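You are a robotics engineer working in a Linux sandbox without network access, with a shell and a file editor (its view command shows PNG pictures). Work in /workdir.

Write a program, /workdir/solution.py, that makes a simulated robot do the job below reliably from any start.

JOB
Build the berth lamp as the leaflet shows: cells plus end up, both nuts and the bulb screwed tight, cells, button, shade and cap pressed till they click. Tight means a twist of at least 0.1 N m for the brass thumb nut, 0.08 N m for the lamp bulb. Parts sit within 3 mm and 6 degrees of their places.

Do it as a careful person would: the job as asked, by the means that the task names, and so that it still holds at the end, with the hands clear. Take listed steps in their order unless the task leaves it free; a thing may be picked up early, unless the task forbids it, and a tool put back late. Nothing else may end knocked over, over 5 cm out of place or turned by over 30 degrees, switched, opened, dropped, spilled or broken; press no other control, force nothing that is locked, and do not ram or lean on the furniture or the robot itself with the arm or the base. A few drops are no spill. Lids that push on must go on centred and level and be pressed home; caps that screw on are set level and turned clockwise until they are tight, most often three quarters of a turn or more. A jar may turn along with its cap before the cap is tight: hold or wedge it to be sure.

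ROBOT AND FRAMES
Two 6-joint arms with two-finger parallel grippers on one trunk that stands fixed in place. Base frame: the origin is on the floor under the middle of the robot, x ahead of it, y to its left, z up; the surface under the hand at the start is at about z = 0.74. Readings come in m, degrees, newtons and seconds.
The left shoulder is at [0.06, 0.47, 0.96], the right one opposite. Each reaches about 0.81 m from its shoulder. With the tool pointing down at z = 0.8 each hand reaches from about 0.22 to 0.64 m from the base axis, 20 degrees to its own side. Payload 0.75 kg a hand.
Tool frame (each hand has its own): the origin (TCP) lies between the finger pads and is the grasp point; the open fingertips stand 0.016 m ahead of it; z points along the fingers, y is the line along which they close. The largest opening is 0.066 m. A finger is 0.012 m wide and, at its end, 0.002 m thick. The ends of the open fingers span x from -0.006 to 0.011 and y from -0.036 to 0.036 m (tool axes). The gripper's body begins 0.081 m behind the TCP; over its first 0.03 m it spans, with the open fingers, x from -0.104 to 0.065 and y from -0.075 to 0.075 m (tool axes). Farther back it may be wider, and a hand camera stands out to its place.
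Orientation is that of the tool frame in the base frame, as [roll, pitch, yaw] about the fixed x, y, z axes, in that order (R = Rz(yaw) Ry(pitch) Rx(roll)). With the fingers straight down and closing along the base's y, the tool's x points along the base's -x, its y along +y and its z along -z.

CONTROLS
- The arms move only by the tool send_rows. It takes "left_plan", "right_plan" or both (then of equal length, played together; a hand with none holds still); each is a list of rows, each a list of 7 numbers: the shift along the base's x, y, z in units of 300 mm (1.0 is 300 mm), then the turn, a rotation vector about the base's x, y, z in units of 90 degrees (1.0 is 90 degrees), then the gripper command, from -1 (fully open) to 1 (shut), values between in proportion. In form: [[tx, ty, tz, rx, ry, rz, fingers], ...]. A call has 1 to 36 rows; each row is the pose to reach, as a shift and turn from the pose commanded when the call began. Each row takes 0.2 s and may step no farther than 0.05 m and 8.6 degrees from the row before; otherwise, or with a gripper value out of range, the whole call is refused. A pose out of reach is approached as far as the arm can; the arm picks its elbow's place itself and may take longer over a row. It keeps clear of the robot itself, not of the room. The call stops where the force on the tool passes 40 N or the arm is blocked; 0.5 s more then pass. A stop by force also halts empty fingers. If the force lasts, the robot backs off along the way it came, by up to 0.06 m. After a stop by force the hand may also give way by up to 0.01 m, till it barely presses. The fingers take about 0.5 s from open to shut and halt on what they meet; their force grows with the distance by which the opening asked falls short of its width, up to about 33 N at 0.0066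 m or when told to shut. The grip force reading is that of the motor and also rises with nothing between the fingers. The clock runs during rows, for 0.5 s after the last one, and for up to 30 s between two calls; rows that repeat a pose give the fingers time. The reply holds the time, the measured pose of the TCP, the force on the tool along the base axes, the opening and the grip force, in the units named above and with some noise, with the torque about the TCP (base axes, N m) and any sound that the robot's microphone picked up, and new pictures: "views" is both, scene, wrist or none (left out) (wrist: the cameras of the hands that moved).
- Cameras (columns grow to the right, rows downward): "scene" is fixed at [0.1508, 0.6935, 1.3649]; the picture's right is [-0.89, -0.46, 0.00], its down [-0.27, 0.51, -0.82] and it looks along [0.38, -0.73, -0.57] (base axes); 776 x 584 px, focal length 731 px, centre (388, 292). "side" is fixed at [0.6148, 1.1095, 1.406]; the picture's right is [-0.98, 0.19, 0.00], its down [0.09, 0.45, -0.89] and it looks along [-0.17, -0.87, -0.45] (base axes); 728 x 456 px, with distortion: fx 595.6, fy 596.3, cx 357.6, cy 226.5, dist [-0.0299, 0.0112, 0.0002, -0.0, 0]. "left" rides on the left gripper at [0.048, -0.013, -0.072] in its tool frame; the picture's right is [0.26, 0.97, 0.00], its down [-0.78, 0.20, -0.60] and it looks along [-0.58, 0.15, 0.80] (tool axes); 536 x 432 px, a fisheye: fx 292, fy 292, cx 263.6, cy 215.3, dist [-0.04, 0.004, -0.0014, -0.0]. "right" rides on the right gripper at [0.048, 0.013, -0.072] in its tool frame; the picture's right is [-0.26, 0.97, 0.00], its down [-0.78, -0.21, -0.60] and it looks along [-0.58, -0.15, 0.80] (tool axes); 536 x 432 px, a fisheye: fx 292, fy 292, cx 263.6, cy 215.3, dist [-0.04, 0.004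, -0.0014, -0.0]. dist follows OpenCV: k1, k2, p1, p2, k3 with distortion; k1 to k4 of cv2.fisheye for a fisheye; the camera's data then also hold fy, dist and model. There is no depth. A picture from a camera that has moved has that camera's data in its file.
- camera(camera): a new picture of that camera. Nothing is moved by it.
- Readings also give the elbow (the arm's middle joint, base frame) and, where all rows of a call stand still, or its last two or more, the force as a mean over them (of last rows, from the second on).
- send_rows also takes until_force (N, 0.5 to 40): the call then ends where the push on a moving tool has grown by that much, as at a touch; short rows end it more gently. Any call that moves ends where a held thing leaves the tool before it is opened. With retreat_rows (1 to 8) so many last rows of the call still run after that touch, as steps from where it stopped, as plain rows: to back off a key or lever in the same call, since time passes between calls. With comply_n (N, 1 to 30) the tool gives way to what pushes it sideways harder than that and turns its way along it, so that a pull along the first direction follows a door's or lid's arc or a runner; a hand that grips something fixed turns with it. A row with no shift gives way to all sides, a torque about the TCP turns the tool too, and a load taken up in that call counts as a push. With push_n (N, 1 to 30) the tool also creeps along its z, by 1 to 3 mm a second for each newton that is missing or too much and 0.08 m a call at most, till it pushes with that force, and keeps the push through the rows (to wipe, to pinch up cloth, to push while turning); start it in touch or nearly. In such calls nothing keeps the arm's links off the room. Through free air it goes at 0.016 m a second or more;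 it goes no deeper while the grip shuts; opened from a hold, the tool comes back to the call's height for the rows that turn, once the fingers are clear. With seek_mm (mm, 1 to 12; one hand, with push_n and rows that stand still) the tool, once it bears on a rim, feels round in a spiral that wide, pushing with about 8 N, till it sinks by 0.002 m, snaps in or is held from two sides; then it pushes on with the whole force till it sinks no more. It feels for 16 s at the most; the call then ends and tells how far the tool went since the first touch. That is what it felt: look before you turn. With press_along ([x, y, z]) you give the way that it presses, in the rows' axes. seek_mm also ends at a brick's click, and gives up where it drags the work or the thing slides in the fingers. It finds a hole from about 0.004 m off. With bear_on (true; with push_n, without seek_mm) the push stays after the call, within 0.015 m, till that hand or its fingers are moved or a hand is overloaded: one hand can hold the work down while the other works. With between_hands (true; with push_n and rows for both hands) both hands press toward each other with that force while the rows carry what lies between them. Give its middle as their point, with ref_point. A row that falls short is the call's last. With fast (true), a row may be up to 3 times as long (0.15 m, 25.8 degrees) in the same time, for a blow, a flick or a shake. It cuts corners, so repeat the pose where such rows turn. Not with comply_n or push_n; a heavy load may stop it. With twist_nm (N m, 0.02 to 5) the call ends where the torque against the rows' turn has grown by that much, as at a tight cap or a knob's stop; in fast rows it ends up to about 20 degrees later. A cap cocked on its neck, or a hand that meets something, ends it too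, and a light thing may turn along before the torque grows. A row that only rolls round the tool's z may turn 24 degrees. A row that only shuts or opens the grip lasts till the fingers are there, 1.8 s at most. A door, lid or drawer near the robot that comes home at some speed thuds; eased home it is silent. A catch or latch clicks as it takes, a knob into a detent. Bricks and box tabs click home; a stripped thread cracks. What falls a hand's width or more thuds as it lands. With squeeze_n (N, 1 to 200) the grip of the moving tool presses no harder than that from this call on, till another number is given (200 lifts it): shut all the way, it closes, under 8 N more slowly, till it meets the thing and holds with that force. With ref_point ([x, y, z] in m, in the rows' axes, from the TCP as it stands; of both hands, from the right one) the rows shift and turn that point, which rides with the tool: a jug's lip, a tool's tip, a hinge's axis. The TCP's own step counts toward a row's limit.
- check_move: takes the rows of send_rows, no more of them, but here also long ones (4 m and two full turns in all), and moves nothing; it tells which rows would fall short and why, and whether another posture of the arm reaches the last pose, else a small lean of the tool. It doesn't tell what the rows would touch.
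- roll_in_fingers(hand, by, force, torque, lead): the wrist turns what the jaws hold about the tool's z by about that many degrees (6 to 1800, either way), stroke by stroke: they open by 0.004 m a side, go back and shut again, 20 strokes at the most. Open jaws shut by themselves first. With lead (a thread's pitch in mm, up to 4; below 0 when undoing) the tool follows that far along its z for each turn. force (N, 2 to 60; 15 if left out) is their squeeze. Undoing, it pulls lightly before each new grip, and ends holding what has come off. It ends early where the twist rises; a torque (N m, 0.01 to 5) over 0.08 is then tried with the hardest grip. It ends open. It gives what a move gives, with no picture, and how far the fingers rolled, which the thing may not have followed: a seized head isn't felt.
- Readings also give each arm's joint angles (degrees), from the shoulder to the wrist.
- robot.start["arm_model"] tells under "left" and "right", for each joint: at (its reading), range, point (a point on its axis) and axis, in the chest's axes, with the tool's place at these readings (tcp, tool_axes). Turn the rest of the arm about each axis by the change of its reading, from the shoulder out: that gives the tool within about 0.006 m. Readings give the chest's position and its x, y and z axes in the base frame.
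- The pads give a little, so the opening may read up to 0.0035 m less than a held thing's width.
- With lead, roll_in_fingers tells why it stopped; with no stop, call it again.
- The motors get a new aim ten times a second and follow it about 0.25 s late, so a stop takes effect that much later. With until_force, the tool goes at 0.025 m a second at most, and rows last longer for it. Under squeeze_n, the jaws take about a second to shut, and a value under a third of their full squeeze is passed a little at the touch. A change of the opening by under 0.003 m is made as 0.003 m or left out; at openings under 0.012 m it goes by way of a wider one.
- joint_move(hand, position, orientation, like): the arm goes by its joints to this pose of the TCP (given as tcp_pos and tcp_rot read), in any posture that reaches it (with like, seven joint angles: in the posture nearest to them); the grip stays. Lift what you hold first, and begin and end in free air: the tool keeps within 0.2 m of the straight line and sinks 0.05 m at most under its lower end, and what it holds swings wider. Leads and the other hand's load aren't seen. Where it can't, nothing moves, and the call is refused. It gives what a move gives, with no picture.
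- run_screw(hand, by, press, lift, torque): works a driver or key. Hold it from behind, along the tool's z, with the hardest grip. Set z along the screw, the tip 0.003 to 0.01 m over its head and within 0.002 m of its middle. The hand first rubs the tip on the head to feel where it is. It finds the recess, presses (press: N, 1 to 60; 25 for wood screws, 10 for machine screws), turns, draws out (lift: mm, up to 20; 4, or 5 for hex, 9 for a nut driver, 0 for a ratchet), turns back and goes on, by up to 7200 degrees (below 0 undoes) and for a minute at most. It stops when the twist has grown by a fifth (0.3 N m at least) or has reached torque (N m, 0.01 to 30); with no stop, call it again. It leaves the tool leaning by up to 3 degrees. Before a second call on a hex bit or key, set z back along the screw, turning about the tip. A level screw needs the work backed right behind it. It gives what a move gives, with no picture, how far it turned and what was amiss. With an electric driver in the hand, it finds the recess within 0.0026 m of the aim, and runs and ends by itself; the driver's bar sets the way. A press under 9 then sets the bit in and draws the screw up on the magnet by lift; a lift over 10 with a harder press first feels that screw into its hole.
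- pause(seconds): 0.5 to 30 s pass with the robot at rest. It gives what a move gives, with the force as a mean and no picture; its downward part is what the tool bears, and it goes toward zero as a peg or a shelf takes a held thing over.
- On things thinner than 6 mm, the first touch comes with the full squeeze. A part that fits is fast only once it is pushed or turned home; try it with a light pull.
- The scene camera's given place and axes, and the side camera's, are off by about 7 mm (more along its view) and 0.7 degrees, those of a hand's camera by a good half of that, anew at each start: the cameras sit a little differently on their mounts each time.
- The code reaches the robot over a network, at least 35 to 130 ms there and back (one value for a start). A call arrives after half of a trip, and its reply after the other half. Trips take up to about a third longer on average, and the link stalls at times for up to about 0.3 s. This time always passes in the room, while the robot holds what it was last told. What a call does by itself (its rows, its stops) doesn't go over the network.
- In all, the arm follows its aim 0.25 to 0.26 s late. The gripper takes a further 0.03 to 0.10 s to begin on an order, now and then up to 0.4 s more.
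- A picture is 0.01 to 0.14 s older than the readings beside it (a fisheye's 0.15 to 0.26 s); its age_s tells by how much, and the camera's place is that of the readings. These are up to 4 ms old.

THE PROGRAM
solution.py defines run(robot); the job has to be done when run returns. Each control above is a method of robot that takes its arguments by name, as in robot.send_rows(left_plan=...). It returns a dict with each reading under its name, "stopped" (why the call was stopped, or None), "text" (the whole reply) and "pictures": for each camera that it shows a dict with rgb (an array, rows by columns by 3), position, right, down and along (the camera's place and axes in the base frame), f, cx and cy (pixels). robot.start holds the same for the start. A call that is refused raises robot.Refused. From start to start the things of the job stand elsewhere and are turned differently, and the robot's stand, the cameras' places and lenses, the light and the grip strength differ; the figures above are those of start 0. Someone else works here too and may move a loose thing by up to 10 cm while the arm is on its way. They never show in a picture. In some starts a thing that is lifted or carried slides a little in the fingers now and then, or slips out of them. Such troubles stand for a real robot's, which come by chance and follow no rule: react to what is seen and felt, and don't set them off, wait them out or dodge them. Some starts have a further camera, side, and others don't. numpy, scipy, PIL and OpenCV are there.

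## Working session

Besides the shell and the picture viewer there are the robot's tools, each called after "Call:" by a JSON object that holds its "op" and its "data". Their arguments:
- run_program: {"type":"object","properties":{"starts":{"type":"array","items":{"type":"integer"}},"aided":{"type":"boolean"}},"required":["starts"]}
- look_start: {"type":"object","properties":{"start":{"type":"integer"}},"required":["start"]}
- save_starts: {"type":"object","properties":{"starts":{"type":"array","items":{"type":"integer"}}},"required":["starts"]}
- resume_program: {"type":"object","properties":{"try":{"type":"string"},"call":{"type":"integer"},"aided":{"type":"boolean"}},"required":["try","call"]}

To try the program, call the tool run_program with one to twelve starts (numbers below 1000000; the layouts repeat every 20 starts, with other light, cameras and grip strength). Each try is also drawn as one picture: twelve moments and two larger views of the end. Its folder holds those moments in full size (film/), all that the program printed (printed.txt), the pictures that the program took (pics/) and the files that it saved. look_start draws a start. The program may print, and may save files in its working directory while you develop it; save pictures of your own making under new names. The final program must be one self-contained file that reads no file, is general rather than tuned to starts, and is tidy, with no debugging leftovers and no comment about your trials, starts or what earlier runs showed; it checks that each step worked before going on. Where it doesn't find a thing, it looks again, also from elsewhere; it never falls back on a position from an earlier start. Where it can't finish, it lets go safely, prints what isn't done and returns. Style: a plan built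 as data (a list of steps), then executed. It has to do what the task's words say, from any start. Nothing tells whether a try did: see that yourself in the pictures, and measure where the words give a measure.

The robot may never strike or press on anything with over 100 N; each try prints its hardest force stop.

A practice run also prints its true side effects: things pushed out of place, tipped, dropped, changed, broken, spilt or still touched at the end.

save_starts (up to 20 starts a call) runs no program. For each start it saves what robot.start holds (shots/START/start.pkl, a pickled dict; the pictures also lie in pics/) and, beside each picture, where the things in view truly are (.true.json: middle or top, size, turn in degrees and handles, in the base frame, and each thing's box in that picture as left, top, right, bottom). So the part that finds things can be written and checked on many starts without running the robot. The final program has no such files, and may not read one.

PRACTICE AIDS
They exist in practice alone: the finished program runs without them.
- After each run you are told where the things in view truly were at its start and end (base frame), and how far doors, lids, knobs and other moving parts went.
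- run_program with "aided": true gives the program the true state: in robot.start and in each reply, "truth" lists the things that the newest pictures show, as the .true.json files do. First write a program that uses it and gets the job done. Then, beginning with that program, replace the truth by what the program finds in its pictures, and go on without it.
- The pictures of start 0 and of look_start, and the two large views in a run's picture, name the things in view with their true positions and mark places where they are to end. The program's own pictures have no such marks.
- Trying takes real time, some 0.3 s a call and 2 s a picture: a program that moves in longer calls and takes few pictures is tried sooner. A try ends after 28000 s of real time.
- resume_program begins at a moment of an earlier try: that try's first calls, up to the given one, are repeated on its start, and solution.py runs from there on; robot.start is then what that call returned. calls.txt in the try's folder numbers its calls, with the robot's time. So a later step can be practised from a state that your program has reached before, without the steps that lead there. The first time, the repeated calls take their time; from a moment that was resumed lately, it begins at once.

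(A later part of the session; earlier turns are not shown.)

View /workdir/runs/025_start19/film.png

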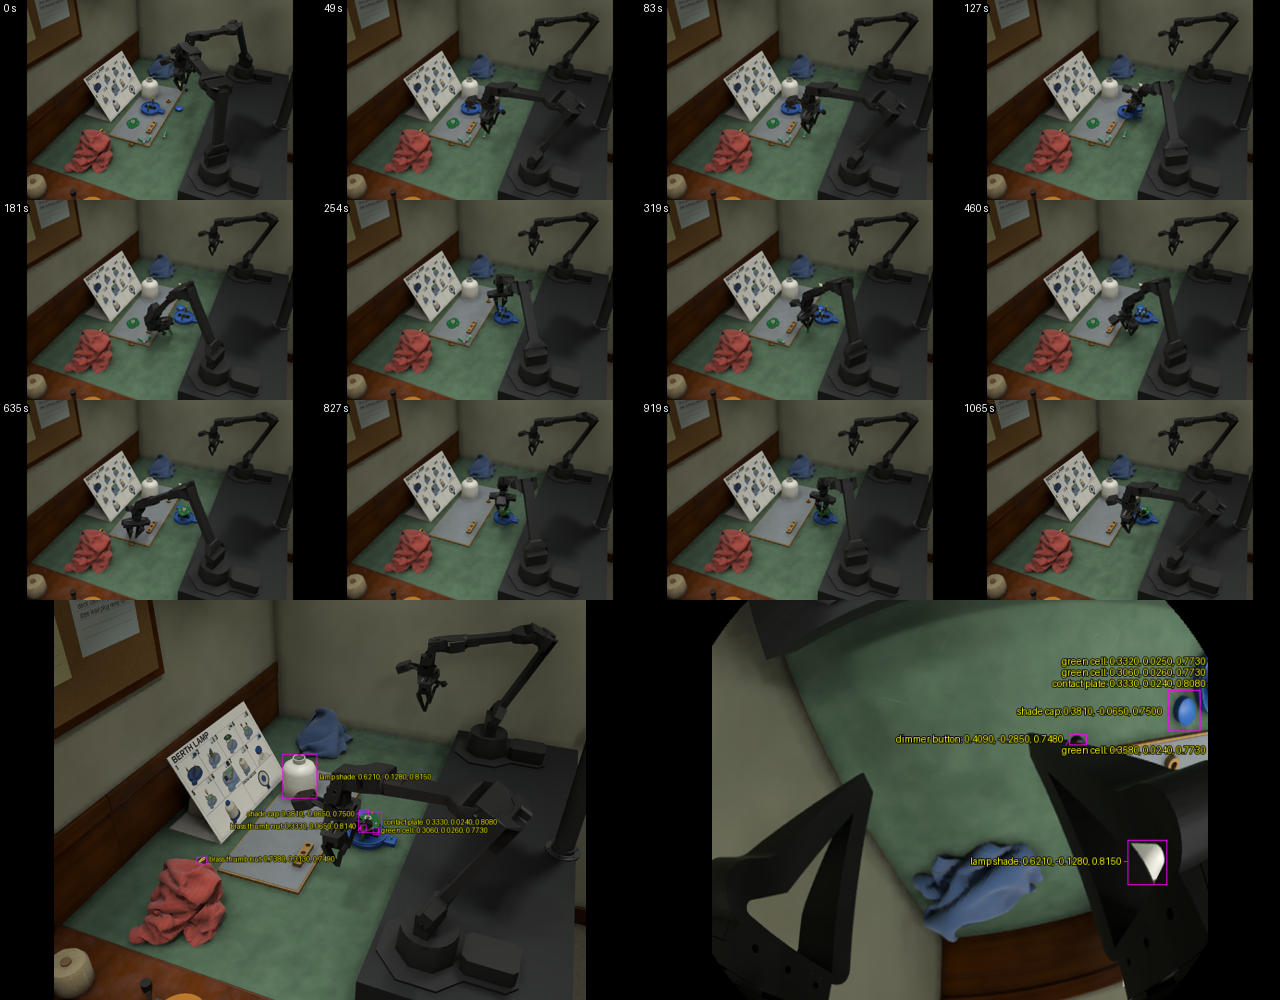

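```bash
cd /workdir; ls src tools exp; wc -l src/*; cat src/a_geom.py src/b_models.py
```

```text
exp:
e10.py
e11.py
e12.py
e13.py
e14.py
e15.py
e16.py
e2.py
e3.py
e4.py
e5.py
e6.py
e7.py
e8.py
e9.py

src:
a_geom.py
b_models.py
c_view.py
d_arm.py
e_bench.py
f_plan.py
g_skills.py
h_main.py
palette.py
z_dev.py

tools:
an1.py
an10.py
an11.py
an12.py
an13.py
an14.py
an2.py
an3.py
an4.py
an5.py
an6.py
an7.py
an8.py
an9.py
brass.py
btn.py
build.sh
bundle.py
cands.py
cands10.py
cands11.py
cands2.py
cands3.py
cands4.py
cands5.py
cands6.py
cands7.py
cands8.py
cands9.py
cellcol.py
closeups.py
crop.py
det.py
det0.py
det1.py
dev.py
ed.py
fake.py
fake_hooks.py
fits.py
fits2.py
fk1.py
flip.py
idn.py
kin0.py
lib.py
load1.py
mont.py
nut2.py
odds.py
ortho.py
own.py
own2.py
pal.py
pal1.py
pal2.py
pal3.py
pal4.py
ph2.py
phant.py
qs.py
relook.py
score.sh
shape.py
t1.py
tips.py
track.py
tune.py
txt.py
zoom.py
   350 src/a_geom.py
   109 src/b_models.py
   279 src/c_view.py
   369 src/d_arm.py
   373 src/e_bench.py
   222 src/f_plan.py
   240 src/g_skills.py
   257 src/h_main.py
    24 src/palette.py
   177 src/z_dev.py
  2400 total
"""Builds the berth lamp with two arms, guided by pictures and by touch.

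Every part has a solid model. Fitting the models' edges to the pictures tells where the
parts are, and also where the hands truly are, which the motors report only roughly.
"""
import copy
import functools
import itertools

import cv2
import numpy as np
from scipy.linalg import block_diag
from scipy.spatial import ConvexHull
from scipy.spatial.transform import Rotation

MM = 0.001
DEG = np.pi / 180
EX, EY, EZ = np.eye(3)


# ---------------------------------------------------------------- poses

def unit(v):
    v = np.asarray(v, float)
    return v / (np.linalg.norm(v, axis=-1, keepdims=True) + 1e-12)


def norm(v):
    return float(np.linalg.norm(v))


def turn(vector):
    return cv2.Rodrigues(np.asarray(vector, float))[0]


def turn_vector(matrix):
    sine = (matrix - matrix.T)[[2, 0, 1], [1, 2, 0]] / 2
    cosine = (np.trace(matrix) - 1) / 2
    if cosine < -0.9:
        return Rotation.from_matrix(matrix).as_rotvec()
    return sine * (np.arctan2(norm(sine), cosine) / (norm(sine) + 1e-30))


def turn_onto(a, b):
    """The least turn that takes direction a to direction b."""
    a, b = unit(a), unit(b)
    axis = np.cross(a, b)
    if norm(axis) < 1e-9 and a @ b < 0:
        axis = 1e-9 * unit(np.cross(a, EX if abs(a[0]) < 0.9 else EY))
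    return turn(axis / max(norm(axis), 1e-15) * np.arctan2(norm(axis), a @ b))


def angle_between(a, b):
    return float(np.arccos(np.clip(unit(a) @ unit(b), -1, 1)))


def wrap(angle):
    return (angle + np.pi) % (2 * np.pi) - np.pi


def heading(angle):
    return np.array([np.cos(angle), np.sin(angle), 0.0])


def azimuth(v):
    return float(np.arctan2(v[1], v[0]))


def about(axis, angles):
    """Turns about a coordinate axis (0, 1 or 2) by each of these angles."""
    i, j = (axis + 1) % 3, (axis + 2) % 3
    R = np.zeros(np.shape(angles) + (3, 3))
    R[..., axis, axis] = 1
    R[..., i, i] = R[..., j, j] = np.cos(angles)
    R[..., j, i] = np.sin(angles)
    R[..., i, j] = -np.sin(angles)
    return R


def pose(position=(0, 0, 0), rotation=np.eye(3)):
    T = np.zeros(np.broadcast_shapes(np.shape(position)[:-1], rotation.shape[:-2]) + (4, 4))
    T[..., :3, :3], T[..., :3, 3], T[..., 3, 3] = rotation, position, 1
    return T


def inverse(T):
    return np.linalg.inv(T)


def apply(T, points):
    return np.asarray(points, float) @ T[:3, :3].T + T[:3, 3]


def shifted(T, by):
    return pose(T[..., :3, 3] + by, T[..., :3, :3])


def nudged(T, step):
    """T after a shift and a turn about its own origin, both in the parent's axes."""
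    T = np.array(T)
    T[..., :3, :3] = turn(step[3:]) @ T[..., :3, :3]
    T[..., :3, 3] += step[:3]
    return T


def difference(A, B):
    """The step that nudges B into A."""
    return np.r_[A[:3, 3] - B[:3, 3], turn_vector(A[:3, :3] @ B[:3, :3].T)]


def spread(shift, angle, axes=np.eye(3)):
    """A pose's covariance from its scatter in mm and degrees (one number, or one for each of the axes)."""
    root = block_diag(axes * shift * MM, axes * angle * DEG)
    return root @ root.T


def hinged(covariance, lever):
    """The covariance of a pose whose origin lies by lever from the point that this covariance is for."""
    carry = np.eye(6)
    carry[:3, 3:] = np.cross(np.eye(3), lever).T
    return carry @ covariance @ carry.T


# ---------------------------------------------------------------- solids

GREY, MAT, WOOD, BLUE, GREEN, WHITE, CREAM, BRASS, DARK, STEEL, LABEL, HOLE, ANY = range(13)


def slab_span(origin, direction, low, high):
    d = np.where(np.abs(direction) < 1e-12, 1e-12, direction)
    a, b = (low - origin) / d, (high - origin) / d
    return np.minimum(a, b), np.maximum(a, b)


class Solid:
    def moved(self, by):
        twin = copy.copy(self)
        twin.at, twin.centre, twin.bores = self.at + by, self.centre + by, [bore.moved(by) for bore in self.bores]
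        return twin


class Lathe(Solid):
    """A convex solid of revolution about z; profile: (radius, z) in mm, from below."""

    def __init__(self, profile, colour, at=(0, 0), bores=()):
        self.profile = np.array(profile, float) * MM
        self.at = np.array([at[0], at[1], 0.0]) * MM
        self.colour, self.bores = colour, bores
        radii, heights = self.profile.T
        self.slopes = np.diff(radii) / np.diff(heights)
        self.centre = self.at + EZ * (heights[0] + heights[-1]) / 2
        self.reach = float(np.hypot(radii, heights - self.centre[2]).max())

    def span(self, origin, rays):
        """Where rays enter and leave the solid, and the normal where they enter."""
        o = origin - self.at
        near, far = np.full(len(rays), np.inf), np.full(len(rays), -np.inf)
        normal = np.zeros((len(rays), 3))
        flat, across = (rays[:, :2] ** 2).sum(1), rays[:, :2] @ o[:2]
        for (r0, z0), (_, z1), k in zip(self.profile, self.profile[1:], self.slopes):
            s0, s1 = slab_span(o[2], rays[:, 2], z0, z1)
            r, rate = r0 + k * (o[2] - z0), k * rays[:, 2]
            a, b, c = flat - rate ** 2, across - r * rate, o[:2] @ o[:2] - r * r
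            a = np.where(np.abs(a) < 1e-12, 1e-12, a)
            root = b * b - a * c
            t0, t1 = (-b - np.sqrt(np.abs(root))) / a, (-b + np.sqrt(np.abs(root))) / a
            t0 = np.where((a < 0) & (rate < 0), -np.inf, t0)
            t1 = np.where((a < 0) & (rate > 0), np.inf, t1)
            enter, leave = np.maximum(t0, s0), np.minimum(t1, s1)
            hit = (enter < leave) & (root > 0)
            first = hit & (enter < near)
            near[first], far[hit] = enter[first], np.maximum(far, leave)[hit]
            side = unit(np.c_[unit(o[:2] + rays[first, :2] * enter[first, None]), np.full(first.sum(), -k)])
            normal[first] = np.where((t0 > s0)[first, None], side, -np.sign(rays[first, 2:]) * EZ)
        return near, far, normal

    def distance(self, points):
        """How far points lie outside the solid, at the least."""
        r, z = np.hypot(*(points - self.at)[:, :2].T), points[:, 2] - self.at[2]
        sides = [(r - r0 - k * (z - z0)) / np.hypot(1, k) for (r0, z0), k in zip(self.profile, self.slopes)]
        return np.max([self.profile[0, 1] - z, z - self.profile[-1, 1], *sides], 0)

    def skin(self, spacing):
        radii, heights = self.profile.T
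        levels = np.linspace(heights[0], heights[-1], int(np.ptp(heights) / spacing) + 2)
        return np.vstack([self.circle(np.interp(z, heights, radii), z, spacing)[0] for z in levels])

    def circle(self, r, z, spacing):
        count = int(np.clip(2 * np.pi * r / spacing, 12, 90))
        angles = (np.arange(count) + 0.5) * 2 * np.pi / count
        out = np.c_[np.cos(angles), np.sin(angles), np.zeros(count)]
        return self.at + r * out + z * EZ, np.cross(EZ, out), out

    def edges(self, eye, spacing):
        """Points and tangents of the outline and of the sharp edges, as seen from eye."""
        found = []
        last = len(self.profile) - 1
        for i in range(last + 1):
            points, tangents, out = self.circle(*self.profile[i], spacing)
            below = -EZ if i == 0 else out - self.slopes[i - 1] * EZ
            above = EZ if i == last else out - self.slopes[i] * EZ
            found.append((points, tangents, np.any([((eye - points) * n).sum(1) > 0 for n in (below, above)], 0)))
        o = eye - self.at
        for (r0, z0), (r1, z1), k in zip(self.profile, self.profile[1:], self.slopes):
            cosine = (r0 + k * (o[2] - z0)) / (np.hypot(o[0], o[1]) + 1e-9)
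            for sign in (-1, 1):
                out = heading(azimuth(o) + sign * np.arccos(np.clip(cosine, -1, 1)))
                found.append(line_points(self.at + r0 * out + z0 * EZ, self.at + r1 * out + z1 * EZ,
                                         spacing, abs(cosine) < 1))
        return found


def line_points(a, b, spacing, keep):
    count = int(np.clip(round(norm(b - a) / spacing), 1, 70))
    points = a + (b - a) * ((np.arange(count) + 0.5) / count)[:, None]
    return points, np.tile(unit(b - a), (count, 1)), np.full(count, keep)


class Hull(Solid):
    """A convex solid with flat faces; corners in mm."""

    def __init__(self, corners, colour, bores=()):
        self.corners = np.array(corners, float) * MM
        self.colour, self.bores, self.at = colour, bores, np.zeros(3)
        hull = ConvexHull(self.corners)
        self.planes = np.unique(hull.equations.round(7), axis=0)
        self.centre = (self.corners.min(0) + self.corners.max(0)) / 2
        self.reach = float(np.linalg.norm(self.corners - self.centre, axis=1).max())
        self.triangles, lines = self.corners[hull.simplices], {}
        for i, (face, others) in enumerate(zip(hull.simplices, hull.neighbors)):
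            for k, j in enumerate(others):
                normals = hull.equations[[i, j], :3]
                if normals[0] @ normals[1] < 0.9995:
                    lines[tuple(sorted(np.delete(face, k)))] = normals
        self.lines = sorted(lines.items())

    def span(self, origin, rays):
        rate = rays @ self.planes[:, :3].T
        rate[np.abs(rate) < 1e-12] = 1e-12
        t = -(self.planes[:, :3] @ (origin - self.at) + self.planes[:, 3]) / rate
        entries = np.where(rate < 0, t, -np.inf)
        near, far = entries.max(1), np.where(rate > 0, t, np.inf).min(1)
        return np.where(near < far, near, np.inf), far, self.planes[entries.argmax(1), :3]

    def distance(self, points):
        return ((points - self.at) @ self.planes[:, :3].T + self.planes[:, 3]).max(1)

    def skin(self, spacing):
        random, found = np.random.default_rng(0), [self.corners]
        found += [line_points(*self.corners[list(ends)], spacing, True)[0] for ends, _ in self.lines]
        for a, b, c in self.triangles:
            found.append(random.dirichlet([2, 2, 2], int(norm(np.cross(b - a, c - a)) / 2 / spacing ** 2)) @ [a, b, c])
        return np.vstack(found) + self.at

    def edges(self, eye, spacing):
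        corners = self.corners + self.at
        return [line_points(corners[i], corners[j], spacing, (normals @ (eye - corners[i]) > 0).any())
                for (i, j), normals in self.lines]


def rod(radius, low, high, colour, at=(0, 0), bores=()):
    return Lathe([(radius, low), (radius, high)], colour, at, bores)


def prism(outline, low, high, colour, bores=()):
    return Hull([(x, y, z) for x, y in outline for z in (low, high)], colour, bores)


def block(length, width, low, high, colour, at=(0, 0), bores=()):
    outline = [(at[0] + a * length / 2, at[1] + b * width / 2) for a in (-1, 1) for b in (-1, 1)]
    return prism(outline, low, high, colour, bores)


def solid_edges(solids, eye, spacing):
    """Points, tangents, a may-be-seen flag and the solid's id along all edges of these solids."""
    found = []
    for solid in solids:
        edges = solid.edges(eye, spacing)
        for bore in solid.bores:
            edges += [(*bore.circle(*end, spacing)[:2], True) for end in bore.profile[[0, -1]]]
        found += [(p, t, np.broadcast_to(keep, len(p)), np.full(len(p), id(solid))) for p, t, keep in edges]
    return [np.concatenate(column) for column in zip(*found)]


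def cast(bodies, eye, rays):
    """What rays from eye meet first: range, colour, upward part of the normal, body's index, solid's id."""
    depth, colour, upward = np.full(len(rays), np.inf), np.full(len(rays), ANY), np.zeros(len(rays))
    owner, which = np.full(len(rays), -1), np.zeros(len(rays), np.int64)
    for number, body in enumerate(bodies):
        origin, local = apply(inverse(body.pose), eye), rays @ body.pose[:3, :3]
        for solid in body.solids:
            towards = solid.centre - origin
            along = local @ towards
            index = np.flatnonzero((towards @ towards - along ** 2 < solid.reach ** 2) & (along > -solid.reach))
            if not len(index):
                continue
            near, far, normal = solid.span(origin, local[index])
            shade, up = np.full(len(index), solid.colour), normal @ body.pose[2, :3]
            for bore in solid.bores:
                enter, leave, _ = bore.span(origin, local[index])
                inside = np.isfinite(near) & (enter <= near + 1e-6) & (leave > near)
                near = np.where(inside, np.where(leave < far - 1e-6, leave, np.inf), near)
                shade[inside], up[inside] = bore.colour, 0
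            first = (near > 0) & (near < depth[index])
            index = index[first]
            depth[index], colour[index], upward[index] = near[first], shade[first], up[first]
            owner[index], which[index] = number, id(solid)
    return depth, colour, upward, owner, which


class Body:
    """Solids at a pose. A body that has a carrier moves with it, and its seat is its pose on that."""

    def __init__(self, solids, at):
        self.solids, self.seat, self.carrier = solids, at, None

    @property
    def pose(self):
        return self.carrier.pose @ self.seat if self.carrier else self.seat

    @pose.setter
    def pose(self, T):
        self.seat = inverse(self.carrier.pose) @ T if self.carrier else T

    def ride_on(self, carrier):
        T, self.carrier = self.pose, carrier
        self.pose = T

    def moves_with(self, other):
        return self is other or bool(self.carrier) and self.carrier.moves_with(other)

    @property
    def place(self):
        return self.pose[:3, 3]

    def distance(self, points, limit):
        """How far points lie from the body, as far as that is under limit."""
        local, least = apply(inverse(self.pose), points), np.full(len(points), limit)
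        for solid in self.solids:
            near = np.flatnonzero(((local - solid.centre) ** 2).sum(1) < (solid.reach + limit) ** 2)
            if len(near):
                distance = solid.distance(local[near])
                for bore in solid.bores:
                    distance = np.maximum(distance, bore.profile[0, 0] - np.hypot(*(local[near] - bore.at)[:, :2].T))
                least[near] = np.minimum(least[near], distance)
        return least


def skin(solids, spacing):
    return np.vstack([solid.skin(spacing) for solid in solids])


# ---------------------------------------------------------------- models (mm)

TABLE_Z, BOARD_Z = 0.740, 0.752
TABLE = [block(640, 1100, -30, -12, MAT, (-180, 0)), *[block(110, 290, -30, -12, MAT, (195, y)) for y in (-405, 405)]]
RACK_HOLES = [(-80, 124), (-80, 160), (-80, 196)]
RING = (-80, -125)
BOARD_SIZE = np.array([0.25, 0.6])
BOARD_MODEL = [block(250, 600, -12, -0.4, WOOD), block(238.8, 589, -1, 0, GREY),
               block(26, 100, 0, 14, WOOD, RACK_HOLES[1], [rod(7.6, 3, 14, WOOD, hole) for hole in RACK_HOLES]),
               rod(15, 0, 13.5, WOOD, RING, [rod(7.5, 1, 13.5, WOOD, RING)])]

WELLS = [(26, 0), (0, 0), (-26, 0)]
POSTS = [(0, 40), (0, -40)]
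PIN = (-77, 0)
FOOT_MODEL = [Lathe([(59, 0), (61.8, 2.5), (61.8, 16.8), (60.8, 18)], BLUE),
        rod(60.8, 18, 23.2, BLUE, bores=[rod(56.7, 18.05, 23.2, BLUE)]), rod(56.71, 17, 18.06, BLUE),
        block(36.5, 35, 0, 15.8, BLUE, (-73.25, 0)), rod(2.1, 15.8, 28, DARK, PIN),
        block(72, 20, 18, 26.2, DARK, bores=[rod(7.15, 18.2, 26.2, HOLE, well) for well in WELLS]),
        *[rod(4.66, 18, 58.8, BRASS, post) for post in POSTS], *[rod(2.5, 58.8, 72.8, BRASS, post) for post in POSTS]]

PLATE_MODEL = [prism([(a * x, b * y) for x, y in ((12, 48), (38, 12)) for a in (-1, 1) for b in (-1, 1)], 0, 2.8, GREEN,
               [rod(3.1, 0, 2.8, HOLE, post) for post in POSTS]),
         rod(10.45, 2.8, 16.9, WHITE, bores=[rod(7.1, 4, 16.9, HOLE)])]
CELL_MODEL = [rod(6.95, 0, 0.3, STEEL), rod(6.95, 0.3, 37.6, GREEN), rod(6.95, 37.6, 48.1, LABEL),
              rod(6.95, 48.1, 48.4, STEEL), rod(2.7, 48.4, 50.2, STEEL)]
NUT_MODEL = [rod(7.2, 0, 3.6, BRASS, bores=[rod(2.7, 0, 3.6, HOLE)]),
             Lathe([(7.9, 3.6), (8.9, 4), (8.9, 21.7), (8.1, 24)], BRASS, bores=[rod(2.7, 3.6, 24, HOLE)])]
BULB_MODEL = [rod(6.75, 0, 15.4, STEEL),
              Lathe([(7.1, 15.4), (12.5, 21.5), (12.5, 45.1), (10.4, 49.9), (8.8, 52.6)], CREAM)]
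BUTTON_MODEL = [Lathe([(9.9, 0), (9.9, 14.7), (9.2, 16)], DARK)]
SHADE_MODEL = [Lathe([(56, 0), (56, 81.5), (50.3, 95.6), (36.6, 105.7), (21, 110)], WHITE),
         rod(21, 110, 126, WHITE, bores=[rod(17.8, 111, 126, HOLE)])]
CAP_MODEL = [Lathe([(24.9, 0), (24.9, 15.2), (15, 19), (1, 21)], BLUE)]


def finger(sign):
    """A finger with its inner edge at y = 0: the wedge, and the knuckle that hides things from the camera."""
    wedge = [(-1.3, 0.08, 16.3), (8.8, 0.08, 16.3), (-1.3, 1.43, 16.3), (8.8, 1.43, 16.3),
             (15.4, 3.44, -18.7), (15.4, 18.3, -18.7), (-26.2, 6.9, -54.7), (-26.2, 16, -54.7)]
    side = [(15, -17), (22, -21), (29, -27), (33, -37), (31, -47), (27, -81), (-24, -81), (-24, -55)]
    knuckle = [(x, y, z) for x, z in side for y in (0.096 * (16 - max(z, -55)), 27)]
    return [Hull([(x, sign * y, z) for x, y, z in corners], colour)
            for corners, colour in ((wedge, DARK), (knuckle, ANY))]


TIP = np.array([3.5, 0, 16.3]) * MM
FINGERS = {sign: finger(sign) for sign in (1, -1)}


def fingers(gap):
    return [solid.moved(sign * gap / 2 * EY) for sign in FINGERS for solid in FINGERS[sign]]


PALM = [block(50, 150, -110, -81, ANY), block(70, 76, -215, -110, ANY),
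        Hull([(x, y, z) for x, z in ((25, -95), (40, -72), (58, -72), (65, -85), (50, -110)) for y in (-26, 26)], ANY),
        Hull([(x, y, z) for x, z in ((-25, -110), (-62, -79), (-104, -95), (-96, -125), (-55, -135))
              for y in (-22, 22)], ANY)]

PLATFORM = [block(400, 1400, 0, 835, ANY)]
SURROUNDINGS = [Hull([(x, y, z) for x, z in ((160, -12), (335, 255), (400, -12)) for y in (-310, 310)], ANY),
                Hull([(x, y, z) for x, y0, z in ((5, 420, -12), (70, 385, -12), (230, 385, -12), (60, 440, 135),
                                                 (200, 440, 135)) for y in (y0, 600)], ANY),
                block(160, 200, -12, 70, ANY, (100, -510))]


class Kind:
    """A sort of part: its model, the material that gives it away, and the least signs of it that are believed.

    The signs are the share of its edges that a picture shows, and the mean evidence of its colours there.
    A round part looks the same when turned about its axis; one that tumbles may lie on its side or its top.
    It is gripped across its width, at one of the heights and with the fingertips one of the depths beyond (mm).
    It is pressed with shut fingers on its very top, unless top gives another height and the opening there.
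    """

    def __init__(self, name, solids, colour, signs, width=0, heights=(), depths=(), top=(), is_round=True, tumbles=False):
        self.name, self.solids, self.colour, (self.least_edges, self.least_colour) = name, solids, colour, signs
        self.width, self.heights, self.depths = width * MM, np.array(heights) * MM, np.array(depths) * MM
        self.is_round, self.tumbles = is_round, tumbles
        bulk = max(solids, key=lambda solid: solid.reach)
        self.skin, self.heart = skin(solids, bulk.reach / 4), bulk.centre
        self.height = self.skin[:, 2].max()
        self.top = np.array(top) * MM if top else (self.height, 0)
        self.middle = EZ * (self.skin[:, 2].min() + self.height) / 2
        self.reach = np.linalg.norm(self.skin - self.middle, axis=1).max()

    def attitudes(self, count):
        """The ways in which it may rest, at count headings."""
        headings = about(2, np.arange(count) * 2 * np.pi / count)
        upright = [np.eye(3)] if self.is_round else list(headings)
        return upright + ([about(1, np.pi), *(headings @ about(1, np.pi / 2))] if self.tumbles else [])

    def resting(self, attitude, x, y, floor):
        """Its pose with its middle above x, y and its lowest point on a floor."""
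        offset = attitude @ self.middle
        return pose([x - offset[0], y - offset[1], floor - (self.skin @ attitude[2]).min()], attitude)


BOARD = Kind('parts board', BOARD_MODEL, GREY, (0.2, 0), is_round=False)
FOOT = Kind('lamp foot', FOOT_MODEL, BLUE, (0.3, 0.8), 20.8, is_round=False)
PLATE = Kind('contact plate', PLATE_MODEL, GREEN, (0.3, 0.7), 20.9, [11], [5, 3], is_round=False)
CAP = Kind('shade cap', CAP_MODEL, BLUE, (0.3, 1.2), 49.8, [9], [5, 3])
SHADE = Kind('lamp shade', SHADE_MODEL, WHITE, (0.3, 0.1), 42, [120], [5], top=(109, 50))
BULB = Kind('lamp bulb', BULB_MODEL, CREAM, (0.3, 0.5), 25, [36], [8, 5], tumbles=True)
CELL = Kind('cell', CELL_MODEL, GREEN, (0.25, 0.25), 13.9, [42, 34, 25], [7, 4.5, 3], tumbles=True)
BUTTON = Kind('button', BUTTON_MODEL, DARK, (0.5, 0.2), 19.4, [10], [5, 3], tumbles=True)
NUT = Kind('thumb nut', NUT_MODEL, BRASS, (0.28, 0.35), 17.6, [16, 12], [7, 4], tumbles=True)
STOCK = [FOOT, PLATE, CAP, SHADE, BULB, CELL, CELL, CELL, BUTTON, NUT, NUT]
```

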